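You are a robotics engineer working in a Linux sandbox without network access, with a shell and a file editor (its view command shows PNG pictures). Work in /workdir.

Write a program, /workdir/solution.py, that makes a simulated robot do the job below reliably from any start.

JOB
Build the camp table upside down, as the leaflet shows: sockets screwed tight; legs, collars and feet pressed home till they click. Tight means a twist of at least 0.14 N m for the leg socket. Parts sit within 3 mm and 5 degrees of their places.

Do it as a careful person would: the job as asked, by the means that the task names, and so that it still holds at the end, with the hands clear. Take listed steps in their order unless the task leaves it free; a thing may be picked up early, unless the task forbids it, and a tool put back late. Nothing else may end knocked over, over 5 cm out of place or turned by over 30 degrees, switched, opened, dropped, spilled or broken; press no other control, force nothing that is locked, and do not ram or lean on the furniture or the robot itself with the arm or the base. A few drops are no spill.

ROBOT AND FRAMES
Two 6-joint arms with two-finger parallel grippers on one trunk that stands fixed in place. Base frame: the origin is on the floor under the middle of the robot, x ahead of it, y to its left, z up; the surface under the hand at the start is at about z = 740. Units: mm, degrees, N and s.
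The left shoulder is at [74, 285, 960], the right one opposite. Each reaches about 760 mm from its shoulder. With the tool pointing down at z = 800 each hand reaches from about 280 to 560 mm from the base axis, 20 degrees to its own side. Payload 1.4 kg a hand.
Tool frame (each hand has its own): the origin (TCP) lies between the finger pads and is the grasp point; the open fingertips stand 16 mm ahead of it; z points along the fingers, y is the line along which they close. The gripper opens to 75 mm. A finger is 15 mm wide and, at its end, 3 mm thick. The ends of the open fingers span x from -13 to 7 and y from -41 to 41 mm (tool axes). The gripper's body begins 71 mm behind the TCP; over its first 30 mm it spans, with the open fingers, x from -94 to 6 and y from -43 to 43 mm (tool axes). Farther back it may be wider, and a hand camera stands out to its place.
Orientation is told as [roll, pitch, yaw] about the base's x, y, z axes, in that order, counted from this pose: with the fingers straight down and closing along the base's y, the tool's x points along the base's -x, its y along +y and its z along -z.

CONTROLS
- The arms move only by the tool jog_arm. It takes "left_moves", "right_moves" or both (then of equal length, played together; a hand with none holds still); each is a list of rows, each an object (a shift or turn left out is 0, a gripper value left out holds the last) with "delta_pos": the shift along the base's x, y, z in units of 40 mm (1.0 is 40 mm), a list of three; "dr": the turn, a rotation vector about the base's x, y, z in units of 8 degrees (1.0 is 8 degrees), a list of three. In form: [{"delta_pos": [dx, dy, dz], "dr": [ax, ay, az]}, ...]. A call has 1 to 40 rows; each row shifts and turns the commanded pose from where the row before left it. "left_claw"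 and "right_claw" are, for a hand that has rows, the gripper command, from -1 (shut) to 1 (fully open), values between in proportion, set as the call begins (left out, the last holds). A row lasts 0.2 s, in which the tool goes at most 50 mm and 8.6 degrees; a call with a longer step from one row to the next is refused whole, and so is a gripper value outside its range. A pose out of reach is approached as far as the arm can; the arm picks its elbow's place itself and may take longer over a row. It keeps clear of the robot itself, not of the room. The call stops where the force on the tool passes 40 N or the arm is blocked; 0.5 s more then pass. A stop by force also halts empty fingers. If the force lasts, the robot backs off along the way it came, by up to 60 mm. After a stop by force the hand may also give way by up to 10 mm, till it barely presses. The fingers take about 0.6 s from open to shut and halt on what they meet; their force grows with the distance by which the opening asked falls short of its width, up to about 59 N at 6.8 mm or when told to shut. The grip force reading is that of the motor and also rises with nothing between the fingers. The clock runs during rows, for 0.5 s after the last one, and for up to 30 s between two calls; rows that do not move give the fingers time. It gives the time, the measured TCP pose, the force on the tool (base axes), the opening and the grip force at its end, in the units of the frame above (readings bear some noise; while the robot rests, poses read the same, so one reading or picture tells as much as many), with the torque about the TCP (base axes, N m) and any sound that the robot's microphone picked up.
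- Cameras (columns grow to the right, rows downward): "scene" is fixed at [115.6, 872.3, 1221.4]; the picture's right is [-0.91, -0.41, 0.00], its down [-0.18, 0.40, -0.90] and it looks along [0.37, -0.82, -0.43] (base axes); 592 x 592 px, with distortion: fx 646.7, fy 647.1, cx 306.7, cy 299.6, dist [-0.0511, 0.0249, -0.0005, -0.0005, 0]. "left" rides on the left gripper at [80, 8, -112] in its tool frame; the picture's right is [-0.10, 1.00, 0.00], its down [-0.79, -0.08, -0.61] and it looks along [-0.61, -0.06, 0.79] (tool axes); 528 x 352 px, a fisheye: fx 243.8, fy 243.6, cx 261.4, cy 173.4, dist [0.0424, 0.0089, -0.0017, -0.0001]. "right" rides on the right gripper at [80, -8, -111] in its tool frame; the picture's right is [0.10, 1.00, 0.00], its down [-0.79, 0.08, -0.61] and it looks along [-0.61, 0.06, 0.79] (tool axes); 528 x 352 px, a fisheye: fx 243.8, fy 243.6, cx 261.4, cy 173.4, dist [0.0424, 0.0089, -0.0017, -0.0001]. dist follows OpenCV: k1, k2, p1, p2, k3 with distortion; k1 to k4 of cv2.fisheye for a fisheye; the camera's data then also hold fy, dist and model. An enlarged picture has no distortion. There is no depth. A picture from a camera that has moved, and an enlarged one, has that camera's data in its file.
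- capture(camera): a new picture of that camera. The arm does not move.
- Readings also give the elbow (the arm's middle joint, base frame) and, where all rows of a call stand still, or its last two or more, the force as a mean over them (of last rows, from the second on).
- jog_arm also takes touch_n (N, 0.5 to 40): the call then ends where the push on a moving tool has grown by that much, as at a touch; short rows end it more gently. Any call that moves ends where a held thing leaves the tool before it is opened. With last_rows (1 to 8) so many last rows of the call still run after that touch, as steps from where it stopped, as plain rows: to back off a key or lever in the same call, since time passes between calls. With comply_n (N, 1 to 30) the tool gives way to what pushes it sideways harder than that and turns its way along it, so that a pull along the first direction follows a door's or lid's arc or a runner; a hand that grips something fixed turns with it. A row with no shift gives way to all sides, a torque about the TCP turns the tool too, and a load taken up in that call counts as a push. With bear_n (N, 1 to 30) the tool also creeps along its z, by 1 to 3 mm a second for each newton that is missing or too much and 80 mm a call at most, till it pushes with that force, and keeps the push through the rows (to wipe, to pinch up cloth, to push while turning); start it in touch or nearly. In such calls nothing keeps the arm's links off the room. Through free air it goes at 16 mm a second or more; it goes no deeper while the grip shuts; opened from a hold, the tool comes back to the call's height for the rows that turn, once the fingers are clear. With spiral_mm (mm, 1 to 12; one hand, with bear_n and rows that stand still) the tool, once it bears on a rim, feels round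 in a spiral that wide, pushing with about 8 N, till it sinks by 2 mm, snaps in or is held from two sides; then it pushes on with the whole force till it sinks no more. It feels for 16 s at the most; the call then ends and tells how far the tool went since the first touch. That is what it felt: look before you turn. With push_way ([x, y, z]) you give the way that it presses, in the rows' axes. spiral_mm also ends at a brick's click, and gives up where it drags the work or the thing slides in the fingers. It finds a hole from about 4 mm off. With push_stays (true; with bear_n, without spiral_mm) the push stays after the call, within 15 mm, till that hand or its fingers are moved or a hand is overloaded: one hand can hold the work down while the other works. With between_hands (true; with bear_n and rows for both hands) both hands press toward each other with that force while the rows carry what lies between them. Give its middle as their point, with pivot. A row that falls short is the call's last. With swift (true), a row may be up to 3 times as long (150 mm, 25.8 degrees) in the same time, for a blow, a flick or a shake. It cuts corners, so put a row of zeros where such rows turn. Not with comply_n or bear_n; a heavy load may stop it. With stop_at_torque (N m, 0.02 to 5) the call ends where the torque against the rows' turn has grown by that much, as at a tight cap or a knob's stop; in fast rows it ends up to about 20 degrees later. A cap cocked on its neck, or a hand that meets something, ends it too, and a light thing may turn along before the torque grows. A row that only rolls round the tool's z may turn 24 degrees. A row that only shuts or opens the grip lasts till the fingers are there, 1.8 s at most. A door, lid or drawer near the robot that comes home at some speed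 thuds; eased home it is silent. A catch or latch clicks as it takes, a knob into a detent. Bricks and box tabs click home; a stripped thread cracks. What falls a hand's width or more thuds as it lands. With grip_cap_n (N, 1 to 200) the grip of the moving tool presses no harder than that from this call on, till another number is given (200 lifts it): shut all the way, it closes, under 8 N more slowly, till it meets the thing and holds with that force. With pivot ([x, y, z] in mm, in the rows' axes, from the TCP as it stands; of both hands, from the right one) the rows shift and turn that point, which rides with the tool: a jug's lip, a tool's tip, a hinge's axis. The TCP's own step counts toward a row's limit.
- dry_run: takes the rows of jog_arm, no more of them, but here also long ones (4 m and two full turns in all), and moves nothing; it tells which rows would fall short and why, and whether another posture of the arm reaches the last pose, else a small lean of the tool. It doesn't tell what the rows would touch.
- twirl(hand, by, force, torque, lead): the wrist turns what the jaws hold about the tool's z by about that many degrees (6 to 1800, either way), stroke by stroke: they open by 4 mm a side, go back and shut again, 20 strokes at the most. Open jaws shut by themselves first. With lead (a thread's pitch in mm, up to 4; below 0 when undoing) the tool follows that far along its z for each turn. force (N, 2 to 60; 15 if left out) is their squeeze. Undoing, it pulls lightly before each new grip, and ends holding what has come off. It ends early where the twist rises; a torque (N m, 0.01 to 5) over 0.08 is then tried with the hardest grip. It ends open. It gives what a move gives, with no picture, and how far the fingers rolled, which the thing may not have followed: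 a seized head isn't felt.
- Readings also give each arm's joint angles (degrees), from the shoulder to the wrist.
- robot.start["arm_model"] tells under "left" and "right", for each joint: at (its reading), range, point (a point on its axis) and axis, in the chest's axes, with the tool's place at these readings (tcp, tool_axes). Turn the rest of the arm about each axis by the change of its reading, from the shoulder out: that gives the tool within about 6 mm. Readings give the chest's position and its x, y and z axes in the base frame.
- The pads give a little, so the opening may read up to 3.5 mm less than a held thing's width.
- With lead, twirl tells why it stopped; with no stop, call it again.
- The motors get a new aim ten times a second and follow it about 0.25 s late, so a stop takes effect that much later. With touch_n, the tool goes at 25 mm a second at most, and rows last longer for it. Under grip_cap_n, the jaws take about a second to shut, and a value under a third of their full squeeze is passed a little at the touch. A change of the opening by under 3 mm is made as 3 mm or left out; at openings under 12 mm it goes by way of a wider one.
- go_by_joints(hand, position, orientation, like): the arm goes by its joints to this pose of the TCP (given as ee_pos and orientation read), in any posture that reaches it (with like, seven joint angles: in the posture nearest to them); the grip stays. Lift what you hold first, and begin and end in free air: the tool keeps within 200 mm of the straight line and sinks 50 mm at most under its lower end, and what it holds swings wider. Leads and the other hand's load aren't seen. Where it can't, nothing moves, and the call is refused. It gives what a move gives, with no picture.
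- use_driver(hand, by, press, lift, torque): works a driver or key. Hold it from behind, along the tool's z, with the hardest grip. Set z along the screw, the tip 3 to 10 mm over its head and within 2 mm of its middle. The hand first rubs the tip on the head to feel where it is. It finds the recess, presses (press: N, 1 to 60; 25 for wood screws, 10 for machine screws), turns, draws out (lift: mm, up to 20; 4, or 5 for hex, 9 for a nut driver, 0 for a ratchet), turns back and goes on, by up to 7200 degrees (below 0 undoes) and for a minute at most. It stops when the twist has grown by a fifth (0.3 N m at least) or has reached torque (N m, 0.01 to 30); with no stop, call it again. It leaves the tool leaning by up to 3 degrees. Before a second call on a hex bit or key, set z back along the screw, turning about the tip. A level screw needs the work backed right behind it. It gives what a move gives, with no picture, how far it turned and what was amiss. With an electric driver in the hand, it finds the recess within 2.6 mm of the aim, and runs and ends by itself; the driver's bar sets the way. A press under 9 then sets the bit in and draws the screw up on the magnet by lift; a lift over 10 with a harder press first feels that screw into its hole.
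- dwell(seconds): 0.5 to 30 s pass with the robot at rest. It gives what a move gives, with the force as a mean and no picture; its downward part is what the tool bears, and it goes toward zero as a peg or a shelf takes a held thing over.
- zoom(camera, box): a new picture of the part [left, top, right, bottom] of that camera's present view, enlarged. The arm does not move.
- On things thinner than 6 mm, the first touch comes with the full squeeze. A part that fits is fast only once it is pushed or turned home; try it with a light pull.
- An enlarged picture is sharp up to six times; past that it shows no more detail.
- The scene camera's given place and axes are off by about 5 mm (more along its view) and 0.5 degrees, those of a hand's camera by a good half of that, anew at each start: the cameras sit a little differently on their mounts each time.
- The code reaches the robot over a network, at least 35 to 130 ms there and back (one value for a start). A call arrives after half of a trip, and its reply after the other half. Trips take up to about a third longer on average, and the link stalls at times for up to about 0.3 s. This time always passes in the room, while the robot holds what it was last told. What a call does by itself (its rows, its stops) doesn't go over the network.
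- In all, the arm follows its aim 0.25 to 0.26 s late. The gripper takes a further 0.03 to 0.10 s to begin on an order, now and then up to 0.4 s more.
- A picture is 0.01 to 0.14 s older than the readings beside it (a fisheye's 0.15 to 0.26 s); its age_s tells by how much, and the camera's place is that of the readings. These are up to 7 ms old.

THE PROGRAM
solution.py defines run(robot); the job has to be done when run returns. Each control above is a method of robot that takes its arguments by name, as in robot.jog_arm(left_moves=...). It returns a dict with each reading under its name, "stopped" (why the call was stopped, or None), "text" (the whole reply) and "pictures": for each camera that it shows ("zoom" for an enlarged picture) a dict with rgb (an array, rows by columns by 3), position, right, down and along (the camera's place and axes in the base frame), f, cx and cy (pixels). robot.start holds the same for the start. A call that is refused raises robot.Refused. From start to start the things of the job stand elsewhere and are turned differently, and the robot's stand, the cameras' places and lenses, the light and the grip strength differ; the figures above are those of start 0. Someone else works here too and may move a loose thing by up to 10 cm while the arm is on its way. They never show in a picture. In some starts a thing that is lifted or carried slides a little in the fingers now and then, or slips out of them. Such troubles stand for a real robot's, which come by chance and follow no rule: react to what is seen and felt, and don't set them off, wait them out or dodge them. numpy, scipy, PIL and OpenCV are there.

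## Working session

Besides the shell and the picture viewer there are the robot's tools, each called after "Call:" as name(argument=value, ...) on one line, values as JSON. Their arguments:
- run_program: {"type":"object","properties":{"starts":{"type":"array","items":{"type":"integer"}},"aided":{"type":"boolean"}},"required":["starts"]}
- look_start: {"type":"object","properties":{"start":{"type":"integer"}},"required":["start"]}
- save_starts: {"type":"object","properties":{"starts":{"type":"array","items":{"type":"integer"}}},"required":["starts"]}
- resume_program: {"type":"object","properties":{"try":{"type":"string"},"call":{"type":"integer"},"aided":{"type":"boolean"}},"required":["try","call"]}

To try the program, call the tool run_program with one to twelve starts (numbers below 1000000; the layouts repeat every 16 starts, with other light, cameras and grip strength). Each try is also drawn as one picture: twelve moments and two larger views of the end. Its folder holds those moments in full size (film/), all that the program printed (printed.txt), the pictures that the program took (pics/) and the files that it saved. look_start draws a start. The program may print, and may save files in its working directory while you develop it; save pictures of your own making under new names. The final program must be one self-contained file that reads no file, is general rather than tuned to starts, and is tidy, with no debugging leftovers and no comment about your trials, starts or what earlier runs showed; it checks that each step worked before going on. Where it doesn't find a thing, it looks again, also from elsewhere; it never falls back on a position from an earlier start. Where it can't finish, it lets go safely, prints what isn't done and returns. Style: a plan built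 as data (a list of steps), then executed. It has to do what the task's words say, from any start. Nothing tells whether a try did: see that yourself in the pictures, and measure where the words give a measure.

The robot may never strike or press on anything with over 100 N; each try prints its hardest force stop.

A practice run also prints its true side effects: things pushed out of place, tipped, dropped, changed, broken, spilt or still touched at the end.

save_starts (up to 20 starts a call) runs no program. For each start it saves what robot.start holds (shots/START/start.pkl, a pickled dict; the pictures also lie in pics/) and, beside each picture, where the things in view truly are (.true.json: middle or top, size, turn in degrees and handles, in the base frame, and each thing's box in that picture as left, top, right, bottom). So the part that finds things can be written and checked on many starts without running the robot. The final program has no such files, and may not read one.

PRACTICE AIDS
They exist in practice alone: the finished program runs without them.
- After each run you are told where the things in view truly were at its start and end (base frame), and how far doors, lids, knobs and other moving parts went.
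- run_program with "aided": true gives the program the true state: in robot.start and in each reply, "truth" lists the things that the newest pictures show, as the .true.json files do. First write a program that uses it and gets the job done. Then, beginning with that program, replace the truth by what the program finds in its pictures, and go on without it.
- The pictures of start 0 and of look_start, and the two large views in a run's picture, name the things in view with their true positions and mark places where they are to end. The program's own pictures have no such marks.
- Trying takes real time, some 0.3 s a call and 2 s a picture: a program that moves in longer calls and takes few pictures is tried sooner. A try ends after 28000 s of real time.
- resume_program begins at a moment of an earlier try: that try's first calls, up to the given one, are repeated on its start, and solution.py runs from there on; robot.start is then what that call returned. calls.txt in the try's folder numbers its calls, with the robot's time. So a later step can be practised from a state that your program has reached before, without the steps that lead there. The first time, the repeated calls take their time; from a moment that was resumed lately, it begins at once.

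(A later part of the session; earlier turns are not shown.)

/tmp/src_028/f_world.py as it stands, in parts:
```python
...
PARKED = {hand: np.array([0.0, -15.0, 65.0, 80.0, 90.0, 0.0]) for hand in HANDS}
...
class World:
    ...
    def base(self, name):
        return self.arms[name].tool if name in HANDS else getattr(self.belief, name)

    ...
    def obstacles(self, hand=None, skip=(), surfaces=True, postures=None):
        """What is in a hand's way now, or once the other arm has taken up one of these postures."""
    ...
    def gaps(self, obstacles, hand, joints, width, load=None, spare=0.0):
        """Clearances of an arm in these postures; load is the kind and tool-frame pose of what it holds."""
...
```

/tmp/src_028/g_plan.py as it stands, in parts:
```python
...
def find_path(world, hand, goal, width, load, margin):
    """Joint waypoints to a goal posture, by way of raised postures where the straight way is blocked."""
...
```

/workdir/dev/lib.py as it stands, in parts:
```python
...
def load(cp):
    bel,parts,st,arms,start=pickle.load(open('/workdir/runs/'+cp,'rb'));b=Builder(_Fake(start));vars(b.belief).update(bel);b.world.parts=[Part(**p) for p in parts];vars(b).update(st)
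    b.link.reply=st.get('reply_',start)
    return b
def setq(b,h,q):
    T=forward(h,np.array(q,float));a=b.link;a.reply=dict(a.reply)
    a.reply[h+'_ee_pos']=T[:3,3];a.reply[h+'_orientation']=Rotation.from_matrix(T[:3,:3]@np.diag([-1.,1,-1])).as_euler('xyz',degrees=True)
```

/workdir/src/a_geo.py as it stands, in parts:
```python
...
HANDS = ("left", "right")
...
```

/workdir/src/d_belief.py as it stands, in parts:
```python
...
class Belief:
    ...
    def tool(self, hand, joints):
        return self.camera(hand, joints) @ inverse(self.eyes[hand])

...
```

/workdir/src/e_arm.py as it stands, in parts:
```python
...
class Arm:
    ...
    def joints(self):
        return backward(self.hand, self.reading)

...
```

```bash
cd /workdir; cat dev/tail.py build.py dev/base.py dev/lib.py dev/t20.py
```

```text
# ================= dev harness
import sys,os,pickle,time,traceback,inspect as _insp
from PIL import Image
np.set_printoptions(precision=1,suppress=True,linewidth=200)
_NAMES={'leg socket':'socket','lock collar':'collar','rubber foot':'foot','table leg':'leg','long brace':'long brace','short brace':'short brace'}
class _Cap(BaseException): pass
class _R:
    def __init__(s,r): s.r=r;s.start=r.start;s.n=0;s.clock=0;s.truth=r.start.get('truth');s.pics=0
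    def __getattr__(s,k):
        f=getattr(s.r,k)
        if k=='Refused': return f
        def g(**a):
            if s.n>2400 or time.process_time()>800: raise _Cap()
            s.n+=1;o=f(**a);k=='jog_arm' and _jog(s,a,o);s.clock=o.get('clock',s.clock);s.pics+=k in('zoom','capture')
            if o.get('truth'): s.truth=o['truth']
            return o
        return g
_G={}
def _jog(s,a,o):
    for h in HANDS:
        if h+'_moves' not in a: continue
        c=_G.setdefault('cmd',{}).get(h)
        if c is None: c=read_pose(o,h)
        else:
            for r in a[h+'_moves']: c=nudged(c,np.r_[np.multiply(r.get('dr',[0,0,0]),8),np.multiply(r.get('delta_pos',[0,0,0]),40)])
        if o['stopped']: c=read_pose(o,h)
        _G['cmd'][h]=c;fr=[x.function for x in _insp.stack(0)[2:7] if x.function not in('g','play','_play2')]
        open('jog.txt','a').write(f"{s.n} {h} {fr[0]} {len(a[h+'_moves'])} "+' '.join(f'{x:.2f}' for x in np.r_[backward(h,c),backward(h,read_pose(o,h))])+'\n')
def _dump(tag,*a):
    def slim(v):
        if isinstance(v,list): return [slim(x) for x in v]
        if isinstance(v,View): return ('view',cv2.imencode('.png',v.rgb,[cv2.IMWRITE_PNG_COMPRESSION,1])[1],np.packbits(v.hidden),v.lens,v.frame,v.slack)
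        return v
    _G['j']=_G.get('j',0)+1;os.makedirs('dump',exist_ok=True);pickle.dump([slim(x) for x in a],open(f"dump/{_G['r'].n:04d}_{_G['j']}_{tag.replace(' ','')}.pkl",'wb'))
def _log(*a): _G['f'].write(f"[{_G['r'].n} {_G['r'].clock:.0f}] "+'  '*_G.get('d',0)+' '.join(str(x) for x in a)+'\n')
def _fmt(x):
    if isinstance(x,Part): return f'<{x.kind} {x.base} {x.slot}>'
    if isinstance(x,Arm): return x.hand
    if isinstance(x,Stance): return f'S{x.frame[:3,3]}t{angle(x.frame[:3,2],UP):.0f}'
    if isinstance(x,Move): return f'M({x.hand} ga{angle(x.pick[:3,2],-UP):.0f}{"+-"[int(x.grasp.frame[0,2]<0)]} w{x.grasp.width} {x.grasp.frame[:3,3]} {_fmt(x.target)})'
    if isinstance(x,np.ndarray): return str(x[:3,3]) if x.shape==(4,4) else str(x) if x.size<8 else '..'
    if isinstance(x,(list,tuple)): return '['+' '.join(map(_fmt,x[:6]))+']'
    if isinstance(x,float): return f'{x:.2f}'
    if isinstance(x,View): return 'view'
    if isinstance(x,Fit): return f'fit q{x.quality:.2f}'
    if isinstance(x,Step): return f'{x.kind}/{x.slot}'
    return str(x)[:90]
def _trace(cls,name):
    f=getattr(cls,name)
    def g(self,*a,**k):
        _log(name,*map(_fmt,a));_G['d']=_G.get('d',0)+1
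        try:
            o=f(self,*a,**k)
            if o is not None and not isinstance(o,(Arm,tuple)): _log('=',_fmt(o))
            return o
        except Setback as e:
            if not getattr(e,'said',0): _log('SETBACK',e);e.said=1
            raise
        finally: _G['d']-=1
    setattr(cls,name,g)
def _pic(v,lines,tag):
    im=np.clip(v.rgb*(150/max(np.percentile(v.rgb,80),40)),0,255).astype(np.uint8)
    cs,_=cv2.findContours(v.hidden,cv2.RETR_LIST,cv2.CHAIN_APPROX_NONE);cv2.drawContours(im,cs,-1,(255,255,0),1)
    for l in lines:
        for u in v.project(l.points): cv2.circle(im,(int(round(u[0])),int(round(u[1]))),1,(255,0,0),-1)
    os.makedirs('dbg',exist_ok=True);Image.fromarray(im).save(f"dbg/{_G['r'].n:04d}_{tag.replace(' ','')}.jpg",quality=88)
_fit=fit_shape
def fit_shape(views,pieces,frame,cov,pivot=(0,0,0),*a,**k):
    f=_fit(views,pieces,frame,cov,pivot,*a,**k);kind=next((n for n,s in SHAPES.items() if s.pieces is pieces),'x');who=sys._getframe(1+(sys._getframe(1).f_code.co_name=='best_fit')).f_code.co_name
    if any(fr.function=='identify' for fr in _insp.stack(0)[1:6]): return f
    if any(fr.function=='refit' for fr in _insp.stack(0)[1:5]): return f
    _dump(who+'_'+kind,views,kind,frame,cov,pivot)
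    _log('fit',kind,carry(f.frame,pivot),f'tilt {angle(f.frame[:3,2],UP):.1f} q{f.quality:.2f} n{len(f.matched)} moved',twist_between(frame@shift(*pivot),f.frame@shift(*pivot)))
    if who in('gauge',): _log('  sd',np.sqrt(np.diag(f.covariance))*10,'eyes',*[(v.frame[:3,3]-f.frame[:3,3]).round() for v in views])
    _G['i']=_G.get('i',0)+1
    for k,v in enumerate(views): _pic(v,[silhouette(v,pieces,f.frame)],f"{who}_{kind}_{_G['i']}_{k}")
    return f
_ident=identify
def identify(world,view,point,kinds):
    kind,f=_ident(world,view,point,kinds);_log('identify',point,kinds,'->',kind,carry(f.frame,SHAPES[kind].middle),f'tilt {angle(f.frame[:3,2],UP):.0f} q{f.quality:.2f}')
    _pic(view,[silhouette(view,SHAPES[kind].pieces,f.frame)],'id_'+kind);return kind,f
_refit=refit
def refit(world,view,part):
    F=world.frame(part);f=_refit(world,view,part);k=part.kind;m=shift(*SHAPES[k].middle)
    _log('refit',k,carry(f.frame,SHAPES[k].middle),f'tilt {angle(f.frame[:3,2],UP):.1f} q{f.quality:.2f} v{shown(view,k,f.frame):.1f} moved',twist_between(F@m,f.frame@m))
    _dump('refit_'+k,view,k,F,copy.deepcopy(vars(world.belief)),part.slot);_pic(view,[silhouette(view,SHAPES[k].pieces,f.frame)],'refit_'+k);return f
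_route=route
def route(world,part,goals):
    t=time.process_time();m=_route(world,part,goals);_log('route',part.kind,world.middle(part),_fmt(m),f'{time.process_time()-t:.0f}s');return m
_obs=Belief.observe
def _observe(self,view,hand,joints,fixed=()):
    rel=lambda:inverse(self.top)@self.tool(hand,joints);a=rel();b4=copy.deepcopy(vars(self));s4=self.state;o=_obs(self,view,hand,joints)
    if self.state is s4: o=f'IGNORED {o}' and (_log('obs ignored'),_dump('obs',view,b4,hand,joints),_pic(view,[straight_edges(view,self.top,rim_runs(TOP_HALF,14,TOP_THICK,'green'),5)],'obs'),o)[-1]
    _log('obs',hand[0],'zoom' if fixed else '',o,'tool/top moved',twist_between(a,rel()),'top',self.value('top'),'board',self.value('board'))
    if fixed or not o: _pic(view,[silhouette(view,p,self.top@pl) for p,pl in fixed]+[straight_edges(view,self.top,rim_runs(TOP_HALF,14,TOP_THICK,'green'),5)],'obs')
    return o
Belief.observe=_observe
_play=Arm.play
def _play2(self,aims,rest=1,**o):
    try: _play(self,aims,rest,**o)
    finally:
        r=self.reply;h=self.hand;who=sys._getframe(1).f_code.co_name
        extra=[l for l in r['text'].split('\n') if not l.startswith(('left_','right_','chest','clock')) and l.strip() and 'joints allow' not in l and 'stops so far' not in l]
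        F=np.array(r[h+'_force'])
        if who not in('settle','slide','follow') or extra or norm(F)>6:
            _log('.',who,self.tool[:3,3],'lag',twist_between(self.reading,self.aim),'F',F,'Mz',r[h+'_moment'][2],'w',r[h+'_grip_width'],*[e[:330] for e in extra])
Arm.play=_play2
for _n,_f in list(vars(Builder).items()):
    if callable(_f) and _n[0]!='_' and not _insp.isgeneratorfunction(_f) and _n not in('other','watch','look','close_up','missing','part_at','goals','drive','park','travel','hold_of','back_off','nearer_arm','attempt','left_on','carry_out','build'): _trace(Builder,_n)
for _n in('lower','seek','press','drag'): _trace(Arm,_n)
def _save(b,name):
    st={k:v for k,v in vars(b).items() if k not in('link','arms','world','belief')};st['reply_']=b.link.reply
    st['n_']=_G['r'].n;st['k_']=_G.get('k',0)
    pickle.dump((vars(b.belief),[vars(p) for p in b.world.parts],st,{h:{k:v for k,v in vars(a).items() if k not in('link','belief','grasp')} for h,a in b.arms.items()},_G['start']),open(f'{name}.pkl','wb'));_log('CHECKPOINT',name,'pics',_G['r'].pics,'cpu',round(time.process_time()))
_perform=Builder.perform
def _perform2(self,step):
    _G['k']=k=PLAN.index(step)
    _G['c']=c=_G.get('c',-1)+1;_save(self,f'cp{c:02d}')
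    return _perform(self,step)
Builder.perform=_perform2
_run=run
def run(robot):
    _G['f']=sys.stdout=open('out.txt','w',buffering=1);r=_G['r']=_R(robot);_G['start']={k:v for k,v in robot.start.items() if k!='truth'}
    try:
        if not RESUME: _run(r)
        else:
            bel,parts,st,arms,start=pickle.load(open(RESUME,'rb'));r.start=_G['start']=start;b=Builder(r);vars(b.belief).update(bel);b.world.parts=[p for p in b.world.parts if p.kind in('cup','stud') and not any(q['kind']=='cup' for q in parts)]+[Part(**p) for p in parts];vars(b).update(st)
            for h in HANDS: vars(b.arms[h]).update({k:v for k,v in arms[h].items() if k in('aim','lead')})
            b.link.reply={**st.get('reply_',{}),**robot.start}
            r.n=st.get('n_',0)
            b.build([s for s in PLAN[:UNTIL] if not getattr(b.world.fitted(s.kind,s.slot),'done',0)])
            if not UNTIL: b.finish(PLAN)
            _save(b,'cp99')
    except _Cap: _log('CAPPED')
    except Exception: _log('CRASH',''.join(traceback.format_exc().splitlines(True)[-9:]))
    _log('END pics',r.pics,'cpu',round(time.process_time()))
def _attempt(self,action,*a):
    try: action(*a)
    except Setback as e: _log('FAILED',getattr(action,'__name__',''),*map(_fmt,a),e);return False
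    except Exception:
        _log('CRASH',''.join(traceback.format_exc().splitlines(True)[-9:]));return False
    return True
Builder.attempt=_attempt
ATTEMPTS=4
"""build.py | build.py dev [run/cp.pkl [until]] [x=dev/file.py]"""
import glob,sys
s=''.join(open(f).read().rstrip('\n')+'\n\n\n' for f in sorted(glob.glob('/workdir/src/[a-z]_*.py'))).rstrip('\n')+'\n'
x=[a[2:] for a in sys.argv if a.startswith('x=')];A=[a for a in sys.argv if not a.startswith('x=')]
if len(A)>1:
    res=A[2] if len(A)>2 else None;until=int(A[3]) if len(A)>3 else None
    s+=open('/workdir/dev/tail.py').read()+f"RESUME={res and '/workdir/runs/'+res!r};UNTIL={until}\n"
    for f in x: s+=open(f).read()
    if res: print([l for l in open('/workdir/runs/'+res.split('/')[0]+'/out.txt') if 'CHECKPOINT '+res.split('/')[1][:-4]+' ' in l])
compile(s,'s','exec');open('/workdir/solution.py','w').write(s)
exec(open('/workdir/dev/lib.py').read())
import sys,json,glob,time
KIT={0:(435,50),1:(435,100),2:(535,0),3:(485,0),4:(535,100),5:(435,200),6:(485,50),7:(535,-50),8:(485,50),9:(385,100),10:(485,50),11:(435,0),12:(535,-50),13:(385,0),14:(385,50),15:(435,50)}
NAMES={'leg socket':'socket','lock collar':'collar','rubber foot':'foot','table leg':'leg','long brace':'long brace','short brace':'short brace'}
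def truth_frame(t):
    k=NAMES[t['name']]
    return k,pose(at=t['centre'])@spin(UP,t['yaw']-90*(k not in('long brace','short brace')))@spin(EY,t['tilt'])@shift(*-SHAPES[k].middle)
def fake(s):
    d=pickle.load(open(f'/workdir/shots/{s}/start.pkl','rb'));b=Builder(_Fake(d));b.belief.begin(np.array([0,*KIT[s%16],751.]));W=b.world;seen={}
    for h in HANDS: setq(b,h,PARKED[h])
    for f in glob.glob(f'/workdir/shots/{s}/pics/*.true.json'):
        for t in json.load(open(f))['things']:
            if NAMES[t['name']] in('socket','collar','foot'): seen[tuple(t['centre'])]=truth_frame(t)
    for k,F in seen.values(): p=Part(k,'board',None);W.put(p,F);W.parts.append(p)
    return b
def desc(b,m):
    g=m.grasp.frame;F=m.target.frame;_,tool=Stance(b.world,m.target.part,F,supports=m.target.supports,force=m.target.force,choices=[m.grasp]).best(m.hand)
    f=f" Fmax {MOST_LAG/lag(m.hand,backward(m.hand,tool),1):.0f}" if m.target.force else ''
    return f"{m.hand[0]} pt{angle(m.pick[:3,2],-UP):.0f} ga{angle(g[:3,2],-UP):.0f} w{m.grasp.width:.0f} > {F[:3,3].round(0).astype(int).tolist()} t{angle(F[:3,2],UP):.0f}{f};"
def restore(s,state):
    d=pickle.load(open(f'/workdir/shots/{s%16}/start.pkl','rb'));b=Builder(_Fake(d));bel,parts,reply=state
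    vars(b.belief).update(bel);b.world.parts=[Part(**p) for p in parts];b.link.reply={**d,**reply};return b
def truths(s):
    out=[]
    for f in glob.glob(f'/workdir/shots/{s%16}/pics/*.true.json'):
        for t in json.load(open(f))['things']:
            if NAMES[t['name']] in('socket','collar','foot'): out.append((NAMES[t['name']],tuple(np.array(t['centre'])-[*KIT[s%16],751]),t['tilt']))
    return sorted(set(out))
import glob,os
_src=os.environ.get('SRC','/workdir/src')
for _f in sorted(glob.glob(_src+'/[a-z]_*.py')): exec(compile(open(_f).read(),_f,'exec'),globals())
np.set_printoptions(precision=2,suppress=True,linewidth=170)

import pickle
def undump(p):
    def fat(v):
        if isinstance(v,list): return [fat(x) for x in v]
        if isinstance(v,tuple) and len(v) and isinstance(v[0],str) and v[0]=='view':
            rgb=cv2.imdecode(v[1],1);w=View(dict(v[3],rgb=rgb),v[4]);w.hidden=np.unpackbits(v[2])[:w.hidden.size].reshape(w.hidden.shape).copy();w.slack=v[5];return w
        return v
    return fat(pickle.load(open(p,'rb')))
def draw(v,lines,path=None):
    from PIL import Image
    im=np.clip(v.rgb*(150/max(np.percentile(v.rgb,80),40)),0,255).astype(np.uint8)
    cs,_=cv2.findContours(v.hidden,cv2.RETR_LIST,cv2.CHAIN_APPROX_NONE);cv2.drawContours(im,cs,-1,(255,255,0),1)
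    for l in lines:
        for u in v.project(l.points): cv2.circle(im,(int(round(u[0])),int(round(u[1]))),1,(255,0,0),-1)
    if path: Image.fromarray(im).save(path)
    return im
class _Fake:
    def __init__(s,start): s.start=start
def load(cp):
    bel,parts,st,arms,start=pickle.load(open('/workdir/runs/'+cp,'rb'));b=Builder(_Fake(start));vars(b.belief).update(bel);b.world.parts=[Part(**p) for p in parts];vars(b).update(st)
    b.link.reply=st.get('reply_',start)
    return b
def setq(b,h,q):
    T=forward(h,np.array(q,float));a=b.link;a.reply=dict(a.reply)
    a.reply[h+'_ee_pos']=T[:3,3];a.reply[h+'_orientation']=Rotation.from_matrix(T[:3,:3]@np.diag([-1.,1,-1])).as_euler('xyz',degrees=True)
exec(open('/workdir/dev/base.py').read())
TT=pickle.load(open('/workdir/dev/TT.pkl','rb'))
R=pickle.load(open('/tmp/o0.pkl','rb'))+pickle.load(open('/tmp/o1.pkl','rb'))
def full(s):
    b=fake(s%16);W=b.world
    for k,c,t in TT.get(s,[]):
        if all(norm(W.middle(p)-carry(b.belief.board,c))>15 for p in W.parts):
            r=max([r for r in R if r['s']==s and r['kind']==k and norm(r['c']-c)<5],key=lambda r:r['q']);B=restore(s,undump(r['f'])[2])
            W.parts.append(Part(k,'board',inverse(B.belief.board)@r['fit'].frame))
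    return b
for s in map(int,sys.argv[1:]):
    b=full(s);W=b.world;print('start',s,KIT[s%16],flush=True)
    def shift_aside(part,m):
        print('    aside',part.kind,W.middle(part).round(),desc(b,m),flush=True);W.put(part,m.target.frame);part.slot=m.target.supports[0].slot if m.target.supports else None
    def carry_out(part,m):
        print('    final',part.kind,W.middle(part).round(),desc(b,m),flush=True);return None,None
    b.shift_aside=shift_aside;b.carry_out=carry_out;b.survey=lambda k:None
    for step in PLAN:
        t=time.time();p=W.fitted(step.kind,step.slot);H=W.belief.top@home(step.kind,step.slot)
        try: p=p or b.deliver(step)[0]
        except Setback as e:
            print('  FAIL',step.kind,step.slot,e);p=(W.loose(step.kind) or [None])[0]
            if p is None: p=Part(step.kind);W.parts.append(p)
        W.put(p,H);p.slot=step.slot;p.done=True
        if time.time()-t>15: print('  slow',round(time.time()-t))
        if step.kind=='socket':
            try: st=longest_stroke(W,p,H);print('     stroke',st[0],round(angle(st[1].frame[:3,2],-UP)),st[2][0]-st[2][-1])
            except Setback as e: print('  FAIL',e)
```

```bash
cd /workdir; W=220 dev/o 028_start33 785 812 | head -60; echo; W=220 dev/o 028_start34 800 822 | head -40
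```

```text
[787 1490] lower [370.4 250.4 856.6] -1
[791 1495] press [370.4 250.4 856.6]
[799 1505] CHECKPOINT cp09 pics 242 cpu 285
[799 1505] perform leg/2
[799 1505] press leg/2
[799 1505] deliver leg/2
[799 1505] route leg [ 550.3 -283.1 831.6] [M(right ga20+ w12 [ -3.2 0. 105.9] S[309. -0.8 775.6]t0)] 1s
[799 1505] grasp <leg board None> M(right ga20+ w12 [ -3.2 0. 105.9] S[309. -0.8 775.6]t0)
[800 1506] SETBACK no clear path for the left arm
[800 1506] FAILED _perform2 leg/2 no clear path for the left arm
[800 1506] recover
[800 1506] CHECKPOINT cp10 pics 242 cpu 287
[800 1506] perform leg/2
[800 1506] press leg/2
[800 1506] deliver leg/2
[800 1506] route leg [ 550.3 -283.1 831.6] [M(right ga30+ w12 [ -4.7 0. 141.2] S[309. -0.8 775.6]t0)] 0s
[800 1506] grasp <leg board None> M(right ga30+ w12 [ -4.7 0. 141.2] S[309. -0.8 775.6]t0)
[801 1509] SETBACK no clear path for the left arm
[801 1509] FAILED _perform2 leg/2 no clear path for the left arm
[801 1509] recover
[801 1509] CHECKPOINT cp11 pics 242 cpu 288
[801 1509] perform leg/2
[801 1509] press leg/2
[801 1509] deliver leg/2
[801 1509] route leg [ 550.3 -283.1 831.6] [M(right ga20+ w12 [ -2.1 0. 156.6] S[309. -0.8 775.6]t0)] 1s
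[801 1509] grasp <leg board None> M(right ga20+ w12 [ -2.1 0. 156.6] S[309. -0.8 775.6]t0)
[805 1527] remeasure right <leg board None>
[806 1527] refit leg [ 551.5 -283.5 831.3] tilt 0.7 q0.66 v1.0 moved [ 0.3 -0.6 0.1 1.1 -0.5 -0.3]
[812 1536] place right <leg right None> S[309. -0.8 775.6]t0

[802 1491] place right <collar right None> S[ 404.5 -226.6 752.6]t0
[805 1493] fit collar [ 397.7 -228.2 806.5] tilt 1.1 q0.73 n60 moved [ 0.2 -0.9 0. -0.1 0.2 0.1]
[806 1495] lower [ 399.5 -227.7 772.6] -1
[810 1500] route collar [ 404.5 -226.7 758.6] [M(left ga50+ w22 [-7.3 0. 18.2] S[629.3 109.9 882.6]t0)] 0s
[810 1500] grasp <collar board None> M(left ga50+ w22 [-7.3 0. 18.2] S[629.3 109.9 882.6]t0)
[812 1506] SETBACK no clear path for the left arm
[812 1506] FAILED _perform2 collar/1 no clear path for the left arm
[812 1506] recover
[812 1506] CHECKPOINT cp13 pics 308 cpu 507
[812 1506] perform collar/3
[812 1506] press collar/3
[812 1506] deliver collar/3
[812 1506] route collar [ 462.7 -205.1 758.3] [M(left ga50+ w22 [-7.3 0. 18.2] S[464.9 153.5 882.6]t0)] 1s
[812 1506] grasp <collar board None> M(left ga50+ w22 [-7.3 0. 18.2] S[464.9 153.5 882.6]t0)
[813 1511] SETBACK no clear path for the left arm
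[813 1511] FAILED _perform2 collar/3 no clear path for the left arm
[813 1511] recover
[813 1511] CHECKPOINT cp14 pics 308 cpu 512
[813 1511] perform collar/2
[813 1511] press collar/2
[813 1511] deliver collar/2
[813 1511] route collar [ 462.7 -205.1 758.3] [M(right ga10+ w22 [-1.6 0. 19.6] S[398.3 -97.8 882.6]t0)] 1s
[813 1511] grasp <collar board None> M(right ga10+ w22 [-1.6 0. 19.6] S[398.3 -97.8 882.6]t0)
[816 1522] remeasure right <collar board None>
[817 1522] refit collar [ 461.6 -205.5 757.6] tilt 0.2 q0.85 v1.0 moved [-0. -0. -0.8 -1.1 -0.4 -0.6]
```

```bash
cd /workdir; cat src/d_belief.py src/h_find.py src/b_shapes.py
```

```text
# ---------------------------------------------------------------- where hands, board and top truly are


def rim_runs(half, corner, height, material, eye=None):
    """The straight edges of a slab's outline; sides that face the eye count at their foot."""
    runs = []
    for axis, sign in itertools.product((0, 1), (-1, 1)):
        outward, along = sign * np.eye(3)[axis], np.eye(3)[1 - axis] * (half[1 - axis] - corner)
        middle = outward * half[axis] + UP * (0 if eye is not None and eye @ outward > half[axis] else height)
        runs.append((middle - along, middle + along, outward, material))
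    return runs


class Belief:
    """A Kalman filter over each arm's errors and the poses of the board and the table top.

    An arm's errors are: joint offsets, sag under weight, its mount, its camera's seat, and
    play in the joints, which only holds near the posture in which it was seen.
    """

    SPREADS = {"offset": [1.0, 1.5, 1.5, 2.0, 1.5, 2.0], "sag": [0.15, 0.3, 1.0, 1.0],
               "mount": [0.5, 0.8, 0.3, 5.0, 5.0, 4.0], "seat": [0.5, 0.5, 0.5, 4.0, 4.0, 5.0],
               "play": [0.08, 0.06, 0.06, 0.15, 0.15, 0.2]}
    PLAY_RANGE = 40.0

    def __init__(self, seats):
        self.seats, self.eyes = seats, dict(seats)
        self.last = {hand: np.zeros(6) for hand in HANDS}
        self.slots, self.spreads = {}, []
        entries = [((hand, name), values) for hand in HANDS for name, values in self.SPREADS.items()]
        for key, values in entries + [("board", [0.4, 1.5, 1.5, 4.0]), ("top", [0.4, 1.5, 1.5])]:
            self.slots[key] = np.arange(len(values)) + len(self.spreads)
            self.spreads += values
        self.begin(np.zeros(4))

    def begin(self, top):
        """Starts afresh from a rough yaw and place of the top, which lies in the middle of the board."""
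        self.state, self.covariance = np.zeros(len(self.spreads)), np.diag(np.square(self.spreads))
        self.state[self.slots["board"]], self.state[self.slots["top"]] = top, top[:3]
        both = np.r_[self.slots["board"][:3], self.slots["top"]]
        self.covariance[np.ix_(both, both)] += np.tile(np.diag(np.square([3.5, 18.0, 18.0])), (2, 2))

    def value(self, *key):
        return self.state[self.slots[key if len(key) > 1 else key[0]]]

    @property
    def board(self):
        return pose(at=self.value("board")[1:]) @ spin(UP, self.value("board")[0])

    @property
    def top(self):
        return pose(at=np.r_[self.value("top")[1:], self.value("board")[3]]) @ spin(UP, self.value("top")[0])

    def kept(self, hand, joints):
        return np.exp(-norm(joints - self.last[hand]) / self.PLAY_RANGE)

    def camera(self, hand, joints):
        bent = joints + self.value(hand, "offset") + self.kept(hand, joints)[..., None] * self.value(hand, "play")
        bent[..., 1:5] += self.value(hand, "sag") * weight_torques(hand, joints)
        mount, seat = pose(at=MOUNT[hand]), self.value(hand, "seat")
        return (nudged(mount, self.value(hand, "mount")) @ inverse(mount) @ forward(hand, bent)
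                @ self.seats[hand] @ pose(rotation(seat[:3]), seat[3:]))

    def tool(self, hand, joints):
        return self.camera(hand, joints) @ inverse(self.eyes[hand])

    def joints_for(self, hand, tool, rounds=4):
        """The joint readings at which the fingers truly are at these poses."""
        joints = backward(hand, tool)
        for _ in range(rounds):
            joints = backward(hand, tool @ inverse(self.tool(hand, joints)) @ forward(hand, joints))
        return joints

    def guess_joints(self, hand, tool):
        """The same within a few degrees, but quickly."""
        return backward(hand, tool) - self.value(hand, "offset")

    def loosen(self, key, spreads):
        """Notes that the board or the top may have been pushed."""
        slots = self.slots[key][:3]
        self.covariance[slots, slots] += np.square(spreads)

    def drag_top(self, point, by):
        """Notes that the top was dragged by one point, which also swings it round behind that."""
        lever = (point - self.top[:3, 3]) * (1, 1, 0)
        turn = np.degrees(np.cross(lever, by)[2] / (lever @ lever + TOP_HALF @ TOP_HALF / 3))
        self.state[self.slots["top"]] += np.r_[turn, (swung(self.top, point, turn) - self.top)[:2, 3] + by[:2]]
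        self.loosen("top", norm(by) * np.array([0.06, 0.15, 0.15]))

    def arrive(self, hand, joints):
        kept, slots = self.kept(hand, joints) * 0.97, self.slots[hand, "play"]
        self.state[slots] *= kept
        self.covariance[slots] *= kept
        self.covariance[:, slots] *= kept
        self.covariance[slots, slots] += (1 - kept**2) * np.square(self.SPREADS["play"])
        self.last[hand] = joints

    def sensitivity(self, hand, joints, camera):
        """How the camera's twist and the poses of board and top depend on the state."""
        _, points, axes = chain(hand, joints)
        by_joint = np.c_[axes, np.radians(np.cross(axes, camera[:3, 3] - points))].T
        out = np.zeros((13, len(self.state)))
        out[:6, self.slots[hand, "offset"]] = out[:6, self.slots[hand, "play"]] = by_joint
        out[:6, self.slots[hand, "sag"]] = by_joint[:, 1:5] * weight_torques(hand, joints)
        by_mount = np.eye(6)
        by_mount[3:, :3] = np.radians(np.cross(np.eye(3), camera[:3, 3] - MOUNT[hand])).T
        out[:6, self.slots[hand, "mount"]] = by_mount
        out[:6, self.slots[hand, "seat"]] = np.kron(np.eye(2), camera[:3, :3])
        out[6:, np.r_[self.slots["board"], self.slots["top"]]] = np.eye(7)
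        return out

    def observe(self, view, hand, joints):
        """Corrects the state from the outlines of the board and the top.

        Sets the view's pose. Returns False if the top is in good view but not where it should be.
        """
        self.arrive(hand, joints)
        camera, board, top = self.camera(hand, joints), self.board, self.top
        link = self.sensitivity(hand, joints, camera)
        prior = link @ self.covariance @ link.T + np.diag(np.square([0.04] * 3 + [0.15] * 3 + [0.03] + [0.15] * 3
                                                                    + [0.03, 0.1, 0.1]))
        on_top = []

        def outlines(x):
            view.frame = nudged(camera, x[:6])
            new_board, new_top = nudged(board, np.r_[0, 0, x[6:10]]), nudged(top, np.r_[0, 0, x[10:], x[9]])
            eye = carry(inverse(new_top), view.frame[:3, 3])
            lines = [straight_edges(view, new_board, rim_runs(BOARD_HALF, 5, 0, "mat"), 8),
                     straight_edges(view, new_top, rim_runs(TOP_HALF, 14, TOP_THICK - 0.5, "green", eye), 5)]
            entries = []
            for k, line in enumerate(lines):
                slopes = np.zeros((len(line.points), 13))
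                slopes[:, :6] = -line.slopes(view, view.frame[:3, 3])
                own = line.slopes(view, (new_top if k else new_board)[:3, 3])
                slopes[:, [10, 11, 12, 9] if k else [6, 7, 8, 9]] = own[:, 2:]
                entries.append((view, line, slopes))
            on_top[:] = [k > 0 for k, line in enumerate(lines) for _ in line.points]
            return entries

        seeds = range(4 if np.trace(prior[:3, :3]) > 2 else 1)
        fits = [(*align(outlines, prior, 1.0, seed=seed), np.array(on_top, bool)) for seed in seeds]
        x, final, matched, green = max(fits, key=lambda fit: fit[2].sum())
        view.frame = camera
        if len(matched) < 25 or matched.mean() < 0.3 or green.sum() > 30 and matched[green].mean() < 0.45:
            return green.sum() < 80
        gain = self.covariance @ link.T @ np.linalg.inv(prior)
        self.state = self.state + gain @ x
        self.covariance = self.covariance - gain @ (prior - final) @ gain.T
        self.covariance = (self.covariance + self.covariance.T) / 2
        view.frame = nudged(camera, x[:6])
        return True


def find_top(views, height):
    """A rough yaw and place of the green top: the rectangle that best covers what looks green."""
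    cell = 6.0
    xs, ys = np.arange(0, 1000, cell), np.arange(-700, 700, cell)
    ground = np.stack(np.broadcast_arrays(xs[:, None], ys[None], height + TOP_THICK), -1)
    votes = np.zeros(ground.shape[:2], np.float32)
    for view in views:
        pixels = view.project(ground)
        green = tint(view.sample(view.image, pixels), "green")
        votes += np.where(view.sample(view.hidden, pixels, 1) == 0, np.where(green > 0.9, 1, -0.7), 0)
    grid = np.stack(np.broadcast_arrays(np.arange(-36, 37)[:, None], np.arange(-36, 37)[None], 0), -1) * cell
    best = (0.0, None)
    for yaw in range(-45, 46, 3):
        inside = (np.abs(grid @ rotation(yaw * UP))[..., :2] < TOP_HALF).all(-1).astype(np.float32)
        merit = cv2.filter2D(votes, -1, inside / inside.sum(), borderType=cv2.BORDER_CONSTANT)
        i, j = np.unravel_index(merit.argmax(), merit.shape)
        if merit[i, j] > best[0]:
            best = (merit[i, j], np.array([yaw, xs[i], ys[j], height], float))
    return best[1] if best[0] > 0.2 else None


# ---------------------------------------------------------------- finding loose parts

FAIR_FIT = {"socket": 0.58, "leg": 0.5, "long brace": 0.55, "short brace": 0.55, "collar": 0.45, "foot": 0.68}
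SURVEY = [(-40, -280), (-60, -440), (-165, -130), (120, -470), (190, -300), (-165, -330), (-150, -530), (-165, 60),
          (0, 0), (60, -540), (200, -420), (-165, 250), (0, 300), (140, 100), (0, 480), (220, 330), (-160, 480)]


def disc(diameter):
    return cv2.getStructuringElement(cv2.MORPH_ELLIPSE, (diameter, diameter))


def suspects(world, view):
    """Places where something unknown stands out from the table, clearest first, with the kinds it may be."""
    xs, ys = np.arange(TABLE_LOW[0] + 4, 330, 2.0), np.arange(TABLE_LOW[1] + 10, TABLE_HIGH[1], 2.0)
    ground = carry(world.belief.board, np.stack(np.broadcast_arrays(xs[:, None], ys[None], 4.0), -1))
    pixels, rays = view.project(ground), ground - view.frame[:3, 3]
    colour = view.sample(view.image, pixels)
    seen = (view.sample(view.hidden, pixels, 1) == 0) & (angle(rays, -UP) < 52) & (angle(rays, view.frame[:3, 2]) < 55)
    light = np.log(colour.max(-1) + 10) * seen
    darkness = cv2.morphologyEx(light.astype(np.float32), cv2.MORPH_BLACKHAT, disc(27)) / 0.3 * greyness(colour)
    on_wood = cv2.morphologyEx(np.where(seen, tint(colour, "blue"), 9).astype(np.float32), cv2.MORPH_TOPHAT, disc(19))
    cues = [(tint(colour, "blue") - 0.4, ["collar"]), (tint(colour, "orange") - 0.9, ["leg"]),
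            (np.maximum(darkness, on_wood * greyness(colour)), ["socket", "foot"]), (darkness, ["long brace", "short brace"])]
    found = []
    for cue, kinds in cues:
        cue = cv2.morphologyEx((cue * seen).astype(np.float32), cv2.MORPH_OPEN, disc(3))
        cue = cv2.GaussianBlur(cue, (0, 0), 2.0)
        for i, j in np.argwhere((cue > 0.4) & (cue == cv2.dilate(cue, disc(19)))):
            near = (slice(max(i - 9, 0), i + 10), slice(max(j - 9, 0), j + 10))
            found.append((cue[i, j], np.average(ground[near], (0, 1), cue[near].clip(0) ** 2), kinds))
    return [entry[1:] for entry in sorted(found, key=lambda entry: -entry[0])]


def leans(kind, frame):
    return min(abs(angle(frame[:3, 2], UP) - tilt) for tilt in SHAPES[kind].tilts) > 7


def refine(world, view, kind, frame):
    """Fits a part from a close guess; it rests on what is under it."""
    tilt = 6 if leans(kind, frame) else 0.7
    fit = fit_shape([view], SHAPES[kind].pieces, world.rest(kind, frame, -1.5), doubt([tilt, tilt, 4], [1.5, 1.5, 0.8]),
                    SHAPES[kind].middle)
    rested = world.rest(kind, fit.frame, -1.5)
    return replace(fit, frame=rested) if abs(rested[2, 3] - fit.frame[2, 3]) < 4 else fit


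def grounded(world, view, kind, frame):
    """A pose, sunk along the line of sight till the part rests on something."""
    sight = carry(frame, SHAPES[kind].middle) - view.frame[:3, 3]
    tries = (moved(frame, sight / sight[2] * rise) for rise in range(-18, 19))
    return next((low for low in tries if world.rest(kind, low, -1.5)[2, 3] < low[2, 3] + 0.5), frame)


def lying_at(world, kind, point, tilts):
    """Poses in which a part may lie if its most striking place is at a point."""
    shape = SHAPES[kind]
    striking = np.array([shape.rod, 0, min(shape.middle[2], 44)])
    frames = [resting(kind, tilt, heading, point) for tilt in tilts
              for heading in (range(0, 360, 3 if shape.long else 12) if tilt % 180 or shape.rod else [0])]
    return [(kind, world.rest(kind, moved(frame, frame[:3, :3] @ (shape.middle - striking)))) for frame in frames]


def identify(world, view, point, kinds):
    """The kind and fit that best explain what lies at a point, in any pose that it can rest in."""
    def fits(candidates, count):
        chosen = []
        for _, kind, frame in search(view, candidates, 28):
            if len(chosen) < count and all(kind != other or angle(frame[:3, 2], known[:3, 2]) > 25 for other, known in chosen):
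                chosen.append((kind, frame))
        return [(kind, refine(world, view, kind, grounded(world, view, kind, frame))) for kind, frame in chosen]

    def merit(entry):
        kind, fit = entry
        return fit.quality + 0.1 * (kind == "socket") + 0.05 * (fit.frame[2, 2] > 0.9) - 0.06 * leans(kind, fit.frame)

    found = fits([guess for kind in kinds for guess in lying_at(world, kind, point, SHAPES[kind].tilts)], 4)
    if world.level(point, 30) != world.level(point, -30) and not SHAPES[kinds[0]].long:
        found += fits([guess for kind in kinds for guess in lying_at(world, kind, point, (20, 40, 60, 78, 112, 128))], 2)
    return max(found, key=merit)


def shown(view, kind, frame):
    """The share of a part that a picture shows."""
    return view.sees(carry(frame, SHAPES[kind].vertices)).mean()


def refit(world, view, part):
    """Fits a known part anew: a loose one may lie a little aside, a fitted one may sit too high or askew."""
    shape, before = SHAPES[part.kind], world.frame(part)
    if part.slot is not None:
        seat = world.belief.top @ home(part.kind, part.slot)
        rises = np.arange(1, 2 if part.kind == "leg" else TRAVEL[part.kind], 8)
        guesses = [seat @ shift(z=rise) @ spin(EY, pitch) for pitch in ((0, -5, 5) if shape.rod else (0,)) for rise in rises]
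        return best_fit([view], shape.pieces, guesses, doubt([0.3, 2 if shape.rod else 0.3, 0.3], [0.8, 0.8, 3], seat[:3, :3]))
    if shape.long:
        return fit_shape([view], shape.pieces, before, doubt([0.7, 0.7, 2], [2.5, 2.5, 0.7]), shape.middle)
    turns = (-12, -6, 0, 6, 12) if before[2, 2] < 0.99 else (0,)
    found = search(view, [(part.kind, swung(before, world.middle(part), turn)) for turn in turns], 10)[0][2]
    guesses = [before] + [found] * int(norm((found - before)[:3, 3]) < 18)
    return max((refine(world, view, part.kind, frame) for frame in guesses), key=lambda fit: fit.quality)
# ---------------------------------------------------------------- the kit and the hands

# Heights are counted from the board's face, places from the middle of the board or the top.
BOARD_HALF, BOARD_THICK = np.array([155.0, 418.5]), 11.0
BOARD_HEIGHT = 740 + BOARD_THICK
TABLE_LOW, TABLE_HIGH = np.array([-200.0, -620.0]), np.array([450.0, 620.0])
TOP_HALF, TOP_THICK = np.array([115.0, 160.0]), 6.0
STOCK = {"socket": 4, "leg": 4, "long brace": 2, "short brace": 2, "collar": 4, "foot": 4}
CORNERS = [(85.0, -130.0), (85.0, 130.0), (-85.0, -130.0), (-85.0, 130.0)]
CUPS = [(115.0, -212.0 - 57 * k) for k in range(4)]
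CRADLES = [("short brace", 211.0), ("short brace", 269.0), ("long brace", 327.0), ("long brace", 385.0)]
LEAFLET = (shift(170, 0, -BOARD_THICK) @ spin(EY, 25), (0, -235, 0), (200, 235, 340))
RING = np.stack([np.cos(np.arange(48) * math.pi / 24), np.sin(np.arange(48) * math.pi / 24)], -1)


def lathe(material, profile, frame=np.eye(4)):
    """Convex pieces (material, vertices) of a turned shape given as (radius, height) pairs."""
    rings = [carry(frame, np.c_[r * RING, np.full(len(RING), z)]) for r, z in profile]
    return [(material, np.vstack(pair)) for pair in zip(rings, rings[1:])]


def block(low, high):
    return np.array(list(itertools.product(*zip(low, high))), float)


@dataclass
class Shape:
    """Convex pieces for vision, cylinders for collisions, and what matters for gripping it.

    The bands (from, to, diameter) lie along z; in a brace, whose eyes lie a rod's length to each
    side, along x. The tilts are those in which it rests on a level surface.
    """
    pieces: list
    cylinders: list
    height: float
    bands: list = ()
    rod: float = 0.0
    symmetries: np.ndarray = field(default_factory=lambda: spin(UP, np.arange(0, 360, 10)))
    tilts: tuple = (0,)
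    squeeze: float = 200.0

    @property
    def middle(self):
        return np.array([0, 0, self.height / 2])

    @property
    def long(self):
        return self.rod > 0 or self.height > 50

    @property
    def mouth(self):
        return self.height * UP

    @property
    def vertices(self):
        return np.vstack([vertices for _, vertices in self.pieces])


def turned(profiles, steps, bands=(), **more):
    pieces = [piece for material, profile in profiles for piece in lathe(material, profile)]
    cylinders = [((0, 0, low), (0, 0, high), diameter / 2) for low, high, diameter in steps]
    return Shape(pieces, cylinders, steps[-1][1], bands or steps, **more)


def brace_shape(half):
    pieces = lathe("steel", [(3.5, z) for z in np.linspace(25 - half, half - 25, 5)], shift(z=5) @ spin(EY, 90))
    cylinders = [((25 - half, 0, 5), (half - 25, 0, 5), 3.5)]
    for end in (-1, 1):
        pieces += lathe("dark", [(11.3, 0), (12, 0.7), (12, 9.3), (11.3, 10)], shift(x=end * half))
        pieces.append(("dark", block((end * (half - 25), -5, 0.5), (end * (half - 11), 5, 9.5))))
        cylinders.append(((end * half, 0, 0), (end * half, 0, 10), 12))
        cylinders.append(((end * (half - 25), 0, 5), (end * (half - 11), 0, 5), 6))
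    return Shape(pieces, cylinders, 10, [(26 - half, half - 26, 7)], half, spin(UP, [0, 180]))


SHAPES = {
    "socket": turned([("dark", [(14.85, 0), (14.85, 14), (12, 20.3), (12, 39.4), (11.5, 40)])],
                     [(0, 16, 30), (16, 20, 27), (20, 40, 24)], [(0, 14, 30), (20, 40, 24)], tilts=(0, 96.4, 180)),
    "leg": turned([("orange", [(6.5, 0), (8, 1.5), (8, 45), (8, 87.5), (7.5, 88)]),
                   ("steel", [(6, 88), (6, 125), (6, 158), (4.5, 160)])],
                  [(0, 88, 16), (88, 160, 12)], tilts=(90,)),
    "collar": turned([("blue", [(10.4, 0), (11, 0.6), (11, 11.4), (10.4, 12)])], [(0, 12, 22)], tilts=(0, 90)),
    "foot": turned([("rubber", [(10.1, 0), (10.1, 12.6), (11.5, 17.6), (11.5, 21)]), ("cap", [(11.5, 21), (9.8, 22.7)])],
                   [(0, 14, 20.2), (14, 22.7, 23)], [(0, 12.6, 20.2), (15.5, 22, 23)], tilts=(0, 85.4, 180), squeeze=6),
    "long brace": brace_shape(130),
    "short brace": brace_shape(85),
    "stud": turned([("steel", [(3.9, 0), (3.9, 9.8), (2.8, 11.2)])], [(0, 11.2, 8)]),
    "cup": turned([("steel", [(13, 0), (13, 22)])], [(0, 22, 26)]),
}


def resting(kind, tilt, heading, at):
    """The pose of a part that rests at this tilt, its middle over a point of a level surface."""
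    shape = SHAPES[kind]
    frame = spin(UP, heading) @ spin(EY, tilt) @ shift(*-shape.middle)
    return moved(frame, at - UP * carry(frame, shape.vertices)[:, 2].min())


# Cross sections of a finger from its tip back: z, least x, and its thickness at the front and back edges.
FINGER = [(16, -5.6, 2.7, 2.7), (-11.4, -25.4, 7.6, 5), (-35, -39.3, 17.2, 10), (-53, -68, 25, 18), (-63, -94, 26, 22)]
EYE = pose(rotation(-37.6 * EY) @ rotation(90 * UP), (80, 0, -112))
CAMERA_BODY = block((7, -22, -140), (105, 22, -105))


def finger_pieces(width, sections=FINGER):
    """Both fingers as convex pieces in the tool frame."""
    rings = [np.array([(7, 0, z), (x, 0, z), (7, front, z), (x, back, z)]) + [0, width / 2, 0]
             for z, x, front, back in sections]
    return [np.vstack(pair) * [1, side, 1] for side in (1, -1) for pair in zip(rings, rings[1:])]


def hand_pieces(width):
    half = max(45, width / 2 + 26)
    body = [block((-94, -half, -74), (7, half, -63)), block((-94, -43, -101), (7, 43, -74))]
    body += [vertices for _, vertices in lathe("dark", [(31, -200), (31, -101)], shift(x=-TOOL_OFFSET))]
    return finger_pieces(width) + body


# How far above the top's face the parts belong, and how far they slide onto what they are put on.
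LEG_FLOOR = 18.0
SEATS = {"socket": 0, "leg": LEG_FLOOR, "long brace": LEG_FLOOR + 85, "short brace": LEG_FLOOR + 95,
         "collar": LEG_FLOOR + 106, "foot": LEG_FLOOR + 146}
TRAVEL = {kind: {"socket": 11.2, "leg": 40}.get(kind, LEG_FLOOR + 160) - seat for kind, seat in SEATS.items()}


def supports_of(kind, slot):
    """The kinds and slots of what a part is put on."""
    slots = [slot, slot + (1 if kind == "long brace" else 2)] if SHAPES[kind].rod else [slot]
    return [({"socket": "stud", "leg": "socket"}.get(kind, "leg"), k) for k in slots]


def home(kind, slot):
    x, y = CORNERS[slot]
    height = TOP_THICK + SEATS[kind]
    if kind == "long brace":
        return shift(x, 0, height) @ spin(UP, 90)
    return shift(x * (kind != "short brace"), y, height)
```

```bash
cd /workdir; cat > dev/t22.py <<'EOF'
exec(open('/workdir/dev/base.py').read())
for cp,hand in (('028_start33/cp10.pkl','right'),('028_start34/cp13.pkl','left')):
    b=load(cp);W=b.world
    for h in HANDS:
        a=b.arms[h];print(cp,h,a.joints.round(),a.tool[:3,3].round(),a.width,'gap',W.gaps(W.obstacles(h),h,a.joints[None],a.width),'alone',W.gaps(W.obstacles(h,postures=PARKED),h,a.joints[None],a.width))
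        a.follow=lambda path,pace,h=h:(print('   follow',h,len(path),pace),setq(b,h,path[-1]))
    for h in HANDS:
        print(h,[find_path(W,h,PARKED[h],b.arms[h].width,None,m) is not None for m in (18,12,7) for _ in range(3)])
EOF
OMP_NUM_THREADS=1 python dev/t22.py; W=200 dev/o 028_start38 1600 1640 | head -40; ls runs/028_start38/*.pkl | tail -5; grep CHECKPOINT runs/028_start38/out.txt | tail -12
```

```text
028_start33/cp10.pkl left [ 39.   1. 152.  -3. 151.  56.] [341. 233. 873.] 29.6 gap [-1.33] alone [17.22]
028_start33/cp10.pkl right [ 39.  36. 120. -44.  41. -19.] [376.  93. 862.] 26.4 gap [25.] alone [25.]
left [False, False, False, False, False, False, False, False, False]
right [True, True, True, True, True, True, True, True, True]
028_start34/cp13.pkl left [ -0. -14.  63.  81.  90.   0.] [ 301.  307. 1234.] 36.5 gap [25.] alone [25.]
028_start34/cp13.pkl right [  0. -15.  65.  80.  90.  -0.] [ 313. -294. 1233.] 35.6 gap [25.] alone [25.]
left [True, True, True, True, True, True, True, True, True]
right [True, True, True, True, True, True, True, True, True]
[1603 4131] identify [ 495.6 -345.5 755.5] ['long brace', 'short brace'] -> short brace [ 600.4 -349.5 756.5] tilt 0 q0.00
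[1603 4131] identify [ 439.2 -285.2 755.5] ['long brace', 'short brace'] -> long brace [ 341.6 -208.9 762.3] tilt 0 q0.30
[1603 4131] identify [ 289.5 -497.8 755.5] ['long brace', 'short brace'] -> long brace [ 226.8 -620. 745.6] tilt 0 q0.32
[1603 4131] identify [ 594.7 -300.7 755.5] ['long brace', 'short brace'] -> long brace [ 655.6 -212.2 756.6] tilt 0 q0.28
[1603 4131] identify [ 441.5 -255.1 755.5] ['long brace', 'short brace'] -> long brace [ 345.6 -203.9 762.3] tilt 0 q0.30
[1603 4131] identify [ 289.6 -455.8 755.5] ['long brace', 'short brace'] -> long brace [ 283.9 -329.4 745.6] tilt 0 q0.38
[1603 4131] identify [ 384.9 -240.8 755.5] ['long brace', 'short brace'] -> long brace [ 482.6 -264.4 762.4] tilt 0 q0.38
[1603 4131] identify [ 409.1 -246.9 755.5] ['long brace', 'short brace'] -> short brace [ 468.2 -261.6 762.4] tilt 0 q0.32
[1603 4131] identify [ 641.3 -294.9 755.5] ['long brace', 'short brace'] -> long brace [ 664.1 -176.9 756.5] tilt 0 q0.24
[1603 4131] identify [ 601.7 -246.2 755.5] ['long brace', 'short brace'] -> long brace [ 499.2 -191.4 762.6] tilt 0 q0.40
[1603 4131] identify [ 508.1 -258.1 755.5] ['long brace', 'short brace'] -> short brace [ 582.5 -197.5 762.3] tilt 0 q0.50
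[1603 4131] identify [ 513.6 -201.9 755.5] ['long brace', 'short brace'] -> long brace [ 425.8 -175. 762.7] tilt 0 q0.39
[1605 4166] identify [379.8 153.2 755.5] ['long brace', 'short brace'] -> long brace [371.2 290.7 756.5] tilt 1 q0.51
[1608 4178] identify [375.8 151.1 755.5] ['long brace', 'short brace'] -> long brace [449.4 259. 756.4] tilt 0 q0.71
[1608 4178] identify [325. -1.8 755.5] ['long brace', 'short brace'] -> long brace [340.9 -83. 762.4] tilt 0 q0.33
[1608 4178] identify [327.1 286.7 755.5] ['long brace', 'short brace'] -> long brace [331. 144.1 756.7] tilt 0 q0.46
[1608 4178] identify [356.6 7.7 755.5] ['long brace', 'short brace'] -> short brace [331.2 -45.5 762.3] tilt 0 q0.35
[1608 4178] identify [328.3 360.7 755.5] ['long brace', 'short brace'] -> long brace [333.2 225.1 756.4] tilt 0 q0.37
[1608 4178] identify [432.7 71.1 755.5] ['long brace', 'short brace'] -> long brace [ 397.8 -112.4 762.3] tilt 0 q0.40
[1611 4210] identify [ 637.5 -279.9 755.5] ['long brace', 'short brace'] -> long brace [ 641.5 -168. 756.6] tilt 0 q0.32
[1613 4215] identify [ 630.4 -358.3 755.5] ['long brace', 'short brace'] -> long brace [ 630.6 -254.6 756.6] tilt 0 q0.23
[1613 4215] identify [ 575.8 -385.7 755.5] ['long brace', 'short brace'] -> short brace [ 590.8 -382.4 756.3] tilt 0 q0.44
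[1613 4215] identify [ 605.8 -380.8 755.5] ['long brace', 'short brace'] -> short brace [ 625.2 -261.2 756.5] tilt 0 q0.16
[1613 4215] identify [ 600.1 -303.6 755.5] ['long brace', 'short brace'] -> short brace [ 644. -213.3 756.4] tilt 0 q0.21
[1613 4215] identify [ 574.8 -352.2 755.5] ['long brace', 'short brace'] -> long brace [ 440.1 -283.2 762.5] tilt 0 q0.17
[1613 4215] identify [ 634.5 -290.7 755.5] ['long brace', 'short brace'] -> short brace [ 649.2 -249.7 756.6] tilt 0 q0.09
[1615 4238] identify [ 377.7 -382.5 755.5] ['long brace', 'short brace'] -> long brace [ 506.8 -379.8 756.5] tilt 0 q0.46
[1615 4238] identify [ 614.1 -390.6 755.5] ['long brace', 'short brace'] -> long brace [ 461.4 -379.1 756.6] tilt 0 q0.63
[1615 4238] identify [ 433.8 -386.5 755.5] ['long brace', 'short brace'] -> long brace [ 335.7 -385.7 756.4] tilt 0 q0.38
[1615 4238] identify [ 332.7 -491.2 755.5] ['long brace', 'short brace'] -> long brace [ 295.7 -352.2 744.8] tilt 0 q0.34
[1615 4238] identify [ 332.4 -445.5 755.5] ['long brace', 'short brace'] -> short brace [ 292.5 -336.9 745.8] tilt 0 q0.39
[1615 4238] identify [ 332.4 -422.3 755.5] ['long brace', 'short brace'] -> short brace [ 292.2 -311.4 745.4] tilt 0 q0.39
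[1615 4238] identify [ 613. -465.4 755.5] ['long brace', 'short brace'] -> short brace [ 544.7 -388.3 756.5] tilt 0 q0.18
[1615 4238] identify [ 443.1 -496.9 755.5] ['long brace', 'short brace'] -> long brace [ 287.8 -516.3 745.5] tilt 0 q0.13
[1615 4238] identify [ 665.5 -484.8 755.5] ['long brace', 'short brace'] -> short brace [ 632.2 -371.8 756.4] tilt 0 q0.17
[1615 4238] identify [ 753.5 -374.3 755.5] ['long brace', 'short brace'] -> long brace [ 614.7 -379.7 756.5] tilt 0 q0.39
[1617 4272] identify [ 599. -302.6 755.5] ['long brace', 'short brace'] -> short brace [ 512.3 -276.6 762.5] tilt 0 q0.37
[1617 4272] identify [ 604.7 -244.5 755.5] ['long brace', 'short brace'] -> short brace [ 579.7 -153.2 762.4] tilt 0 q0.11
[1617 4272] identify [ 626.5 -361.5 755.5] ['long brace', 'short brace'] -> long brace [ 640.8 -189.6 757. ] tilt 0 q0.37
[1617 4272] identify [ 640.1 -278.1 755.5] ['long brace', 'short brace'] -> long brace [ 642.3 -130.8 756.2] tilt 0 q0.46
runs/028_start38/cp36.pkl
runs/028_start38/cp37.pkl
runs/028_start38/cp38.pkl
runs/028_start38/cp39.pkl
runs/028_start38/cp40.pkl
[1630 4369] CHECKPOINT cp29 pics 456 cpu 2377
[1631 4390] CHECKPOINT cp30 pics 456 cpu 2381
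[1633 4399] CHECKPOINT cp31 pics 456 cpu 2385
[1698 4489] CHECKPOINT cp32 pics 472 cpu 2398
[1700 4495] CHECKPOINT cp33 pics 472 cpu 2404
[1796 4606] CHECKPOINT cp34 pics 493 cpu 2416
[1798 4612] CHECKPOINT cp35 pics 493 cpu 2421
[1799 4618] CHECKPOINT cp36 pics 493 cpu 2425
[1800 4623] CHECKPOINT cp37 pics 493 cpu 2429
[1803 4634] CHECKPOINT cp38 pics 493 cpu 2430
[1806 4644] CHECKPOINT cp39 pics 493 cpu 2435
[1807 4649] CHECKPOINT cp40 pics 493 cpu 2440
```

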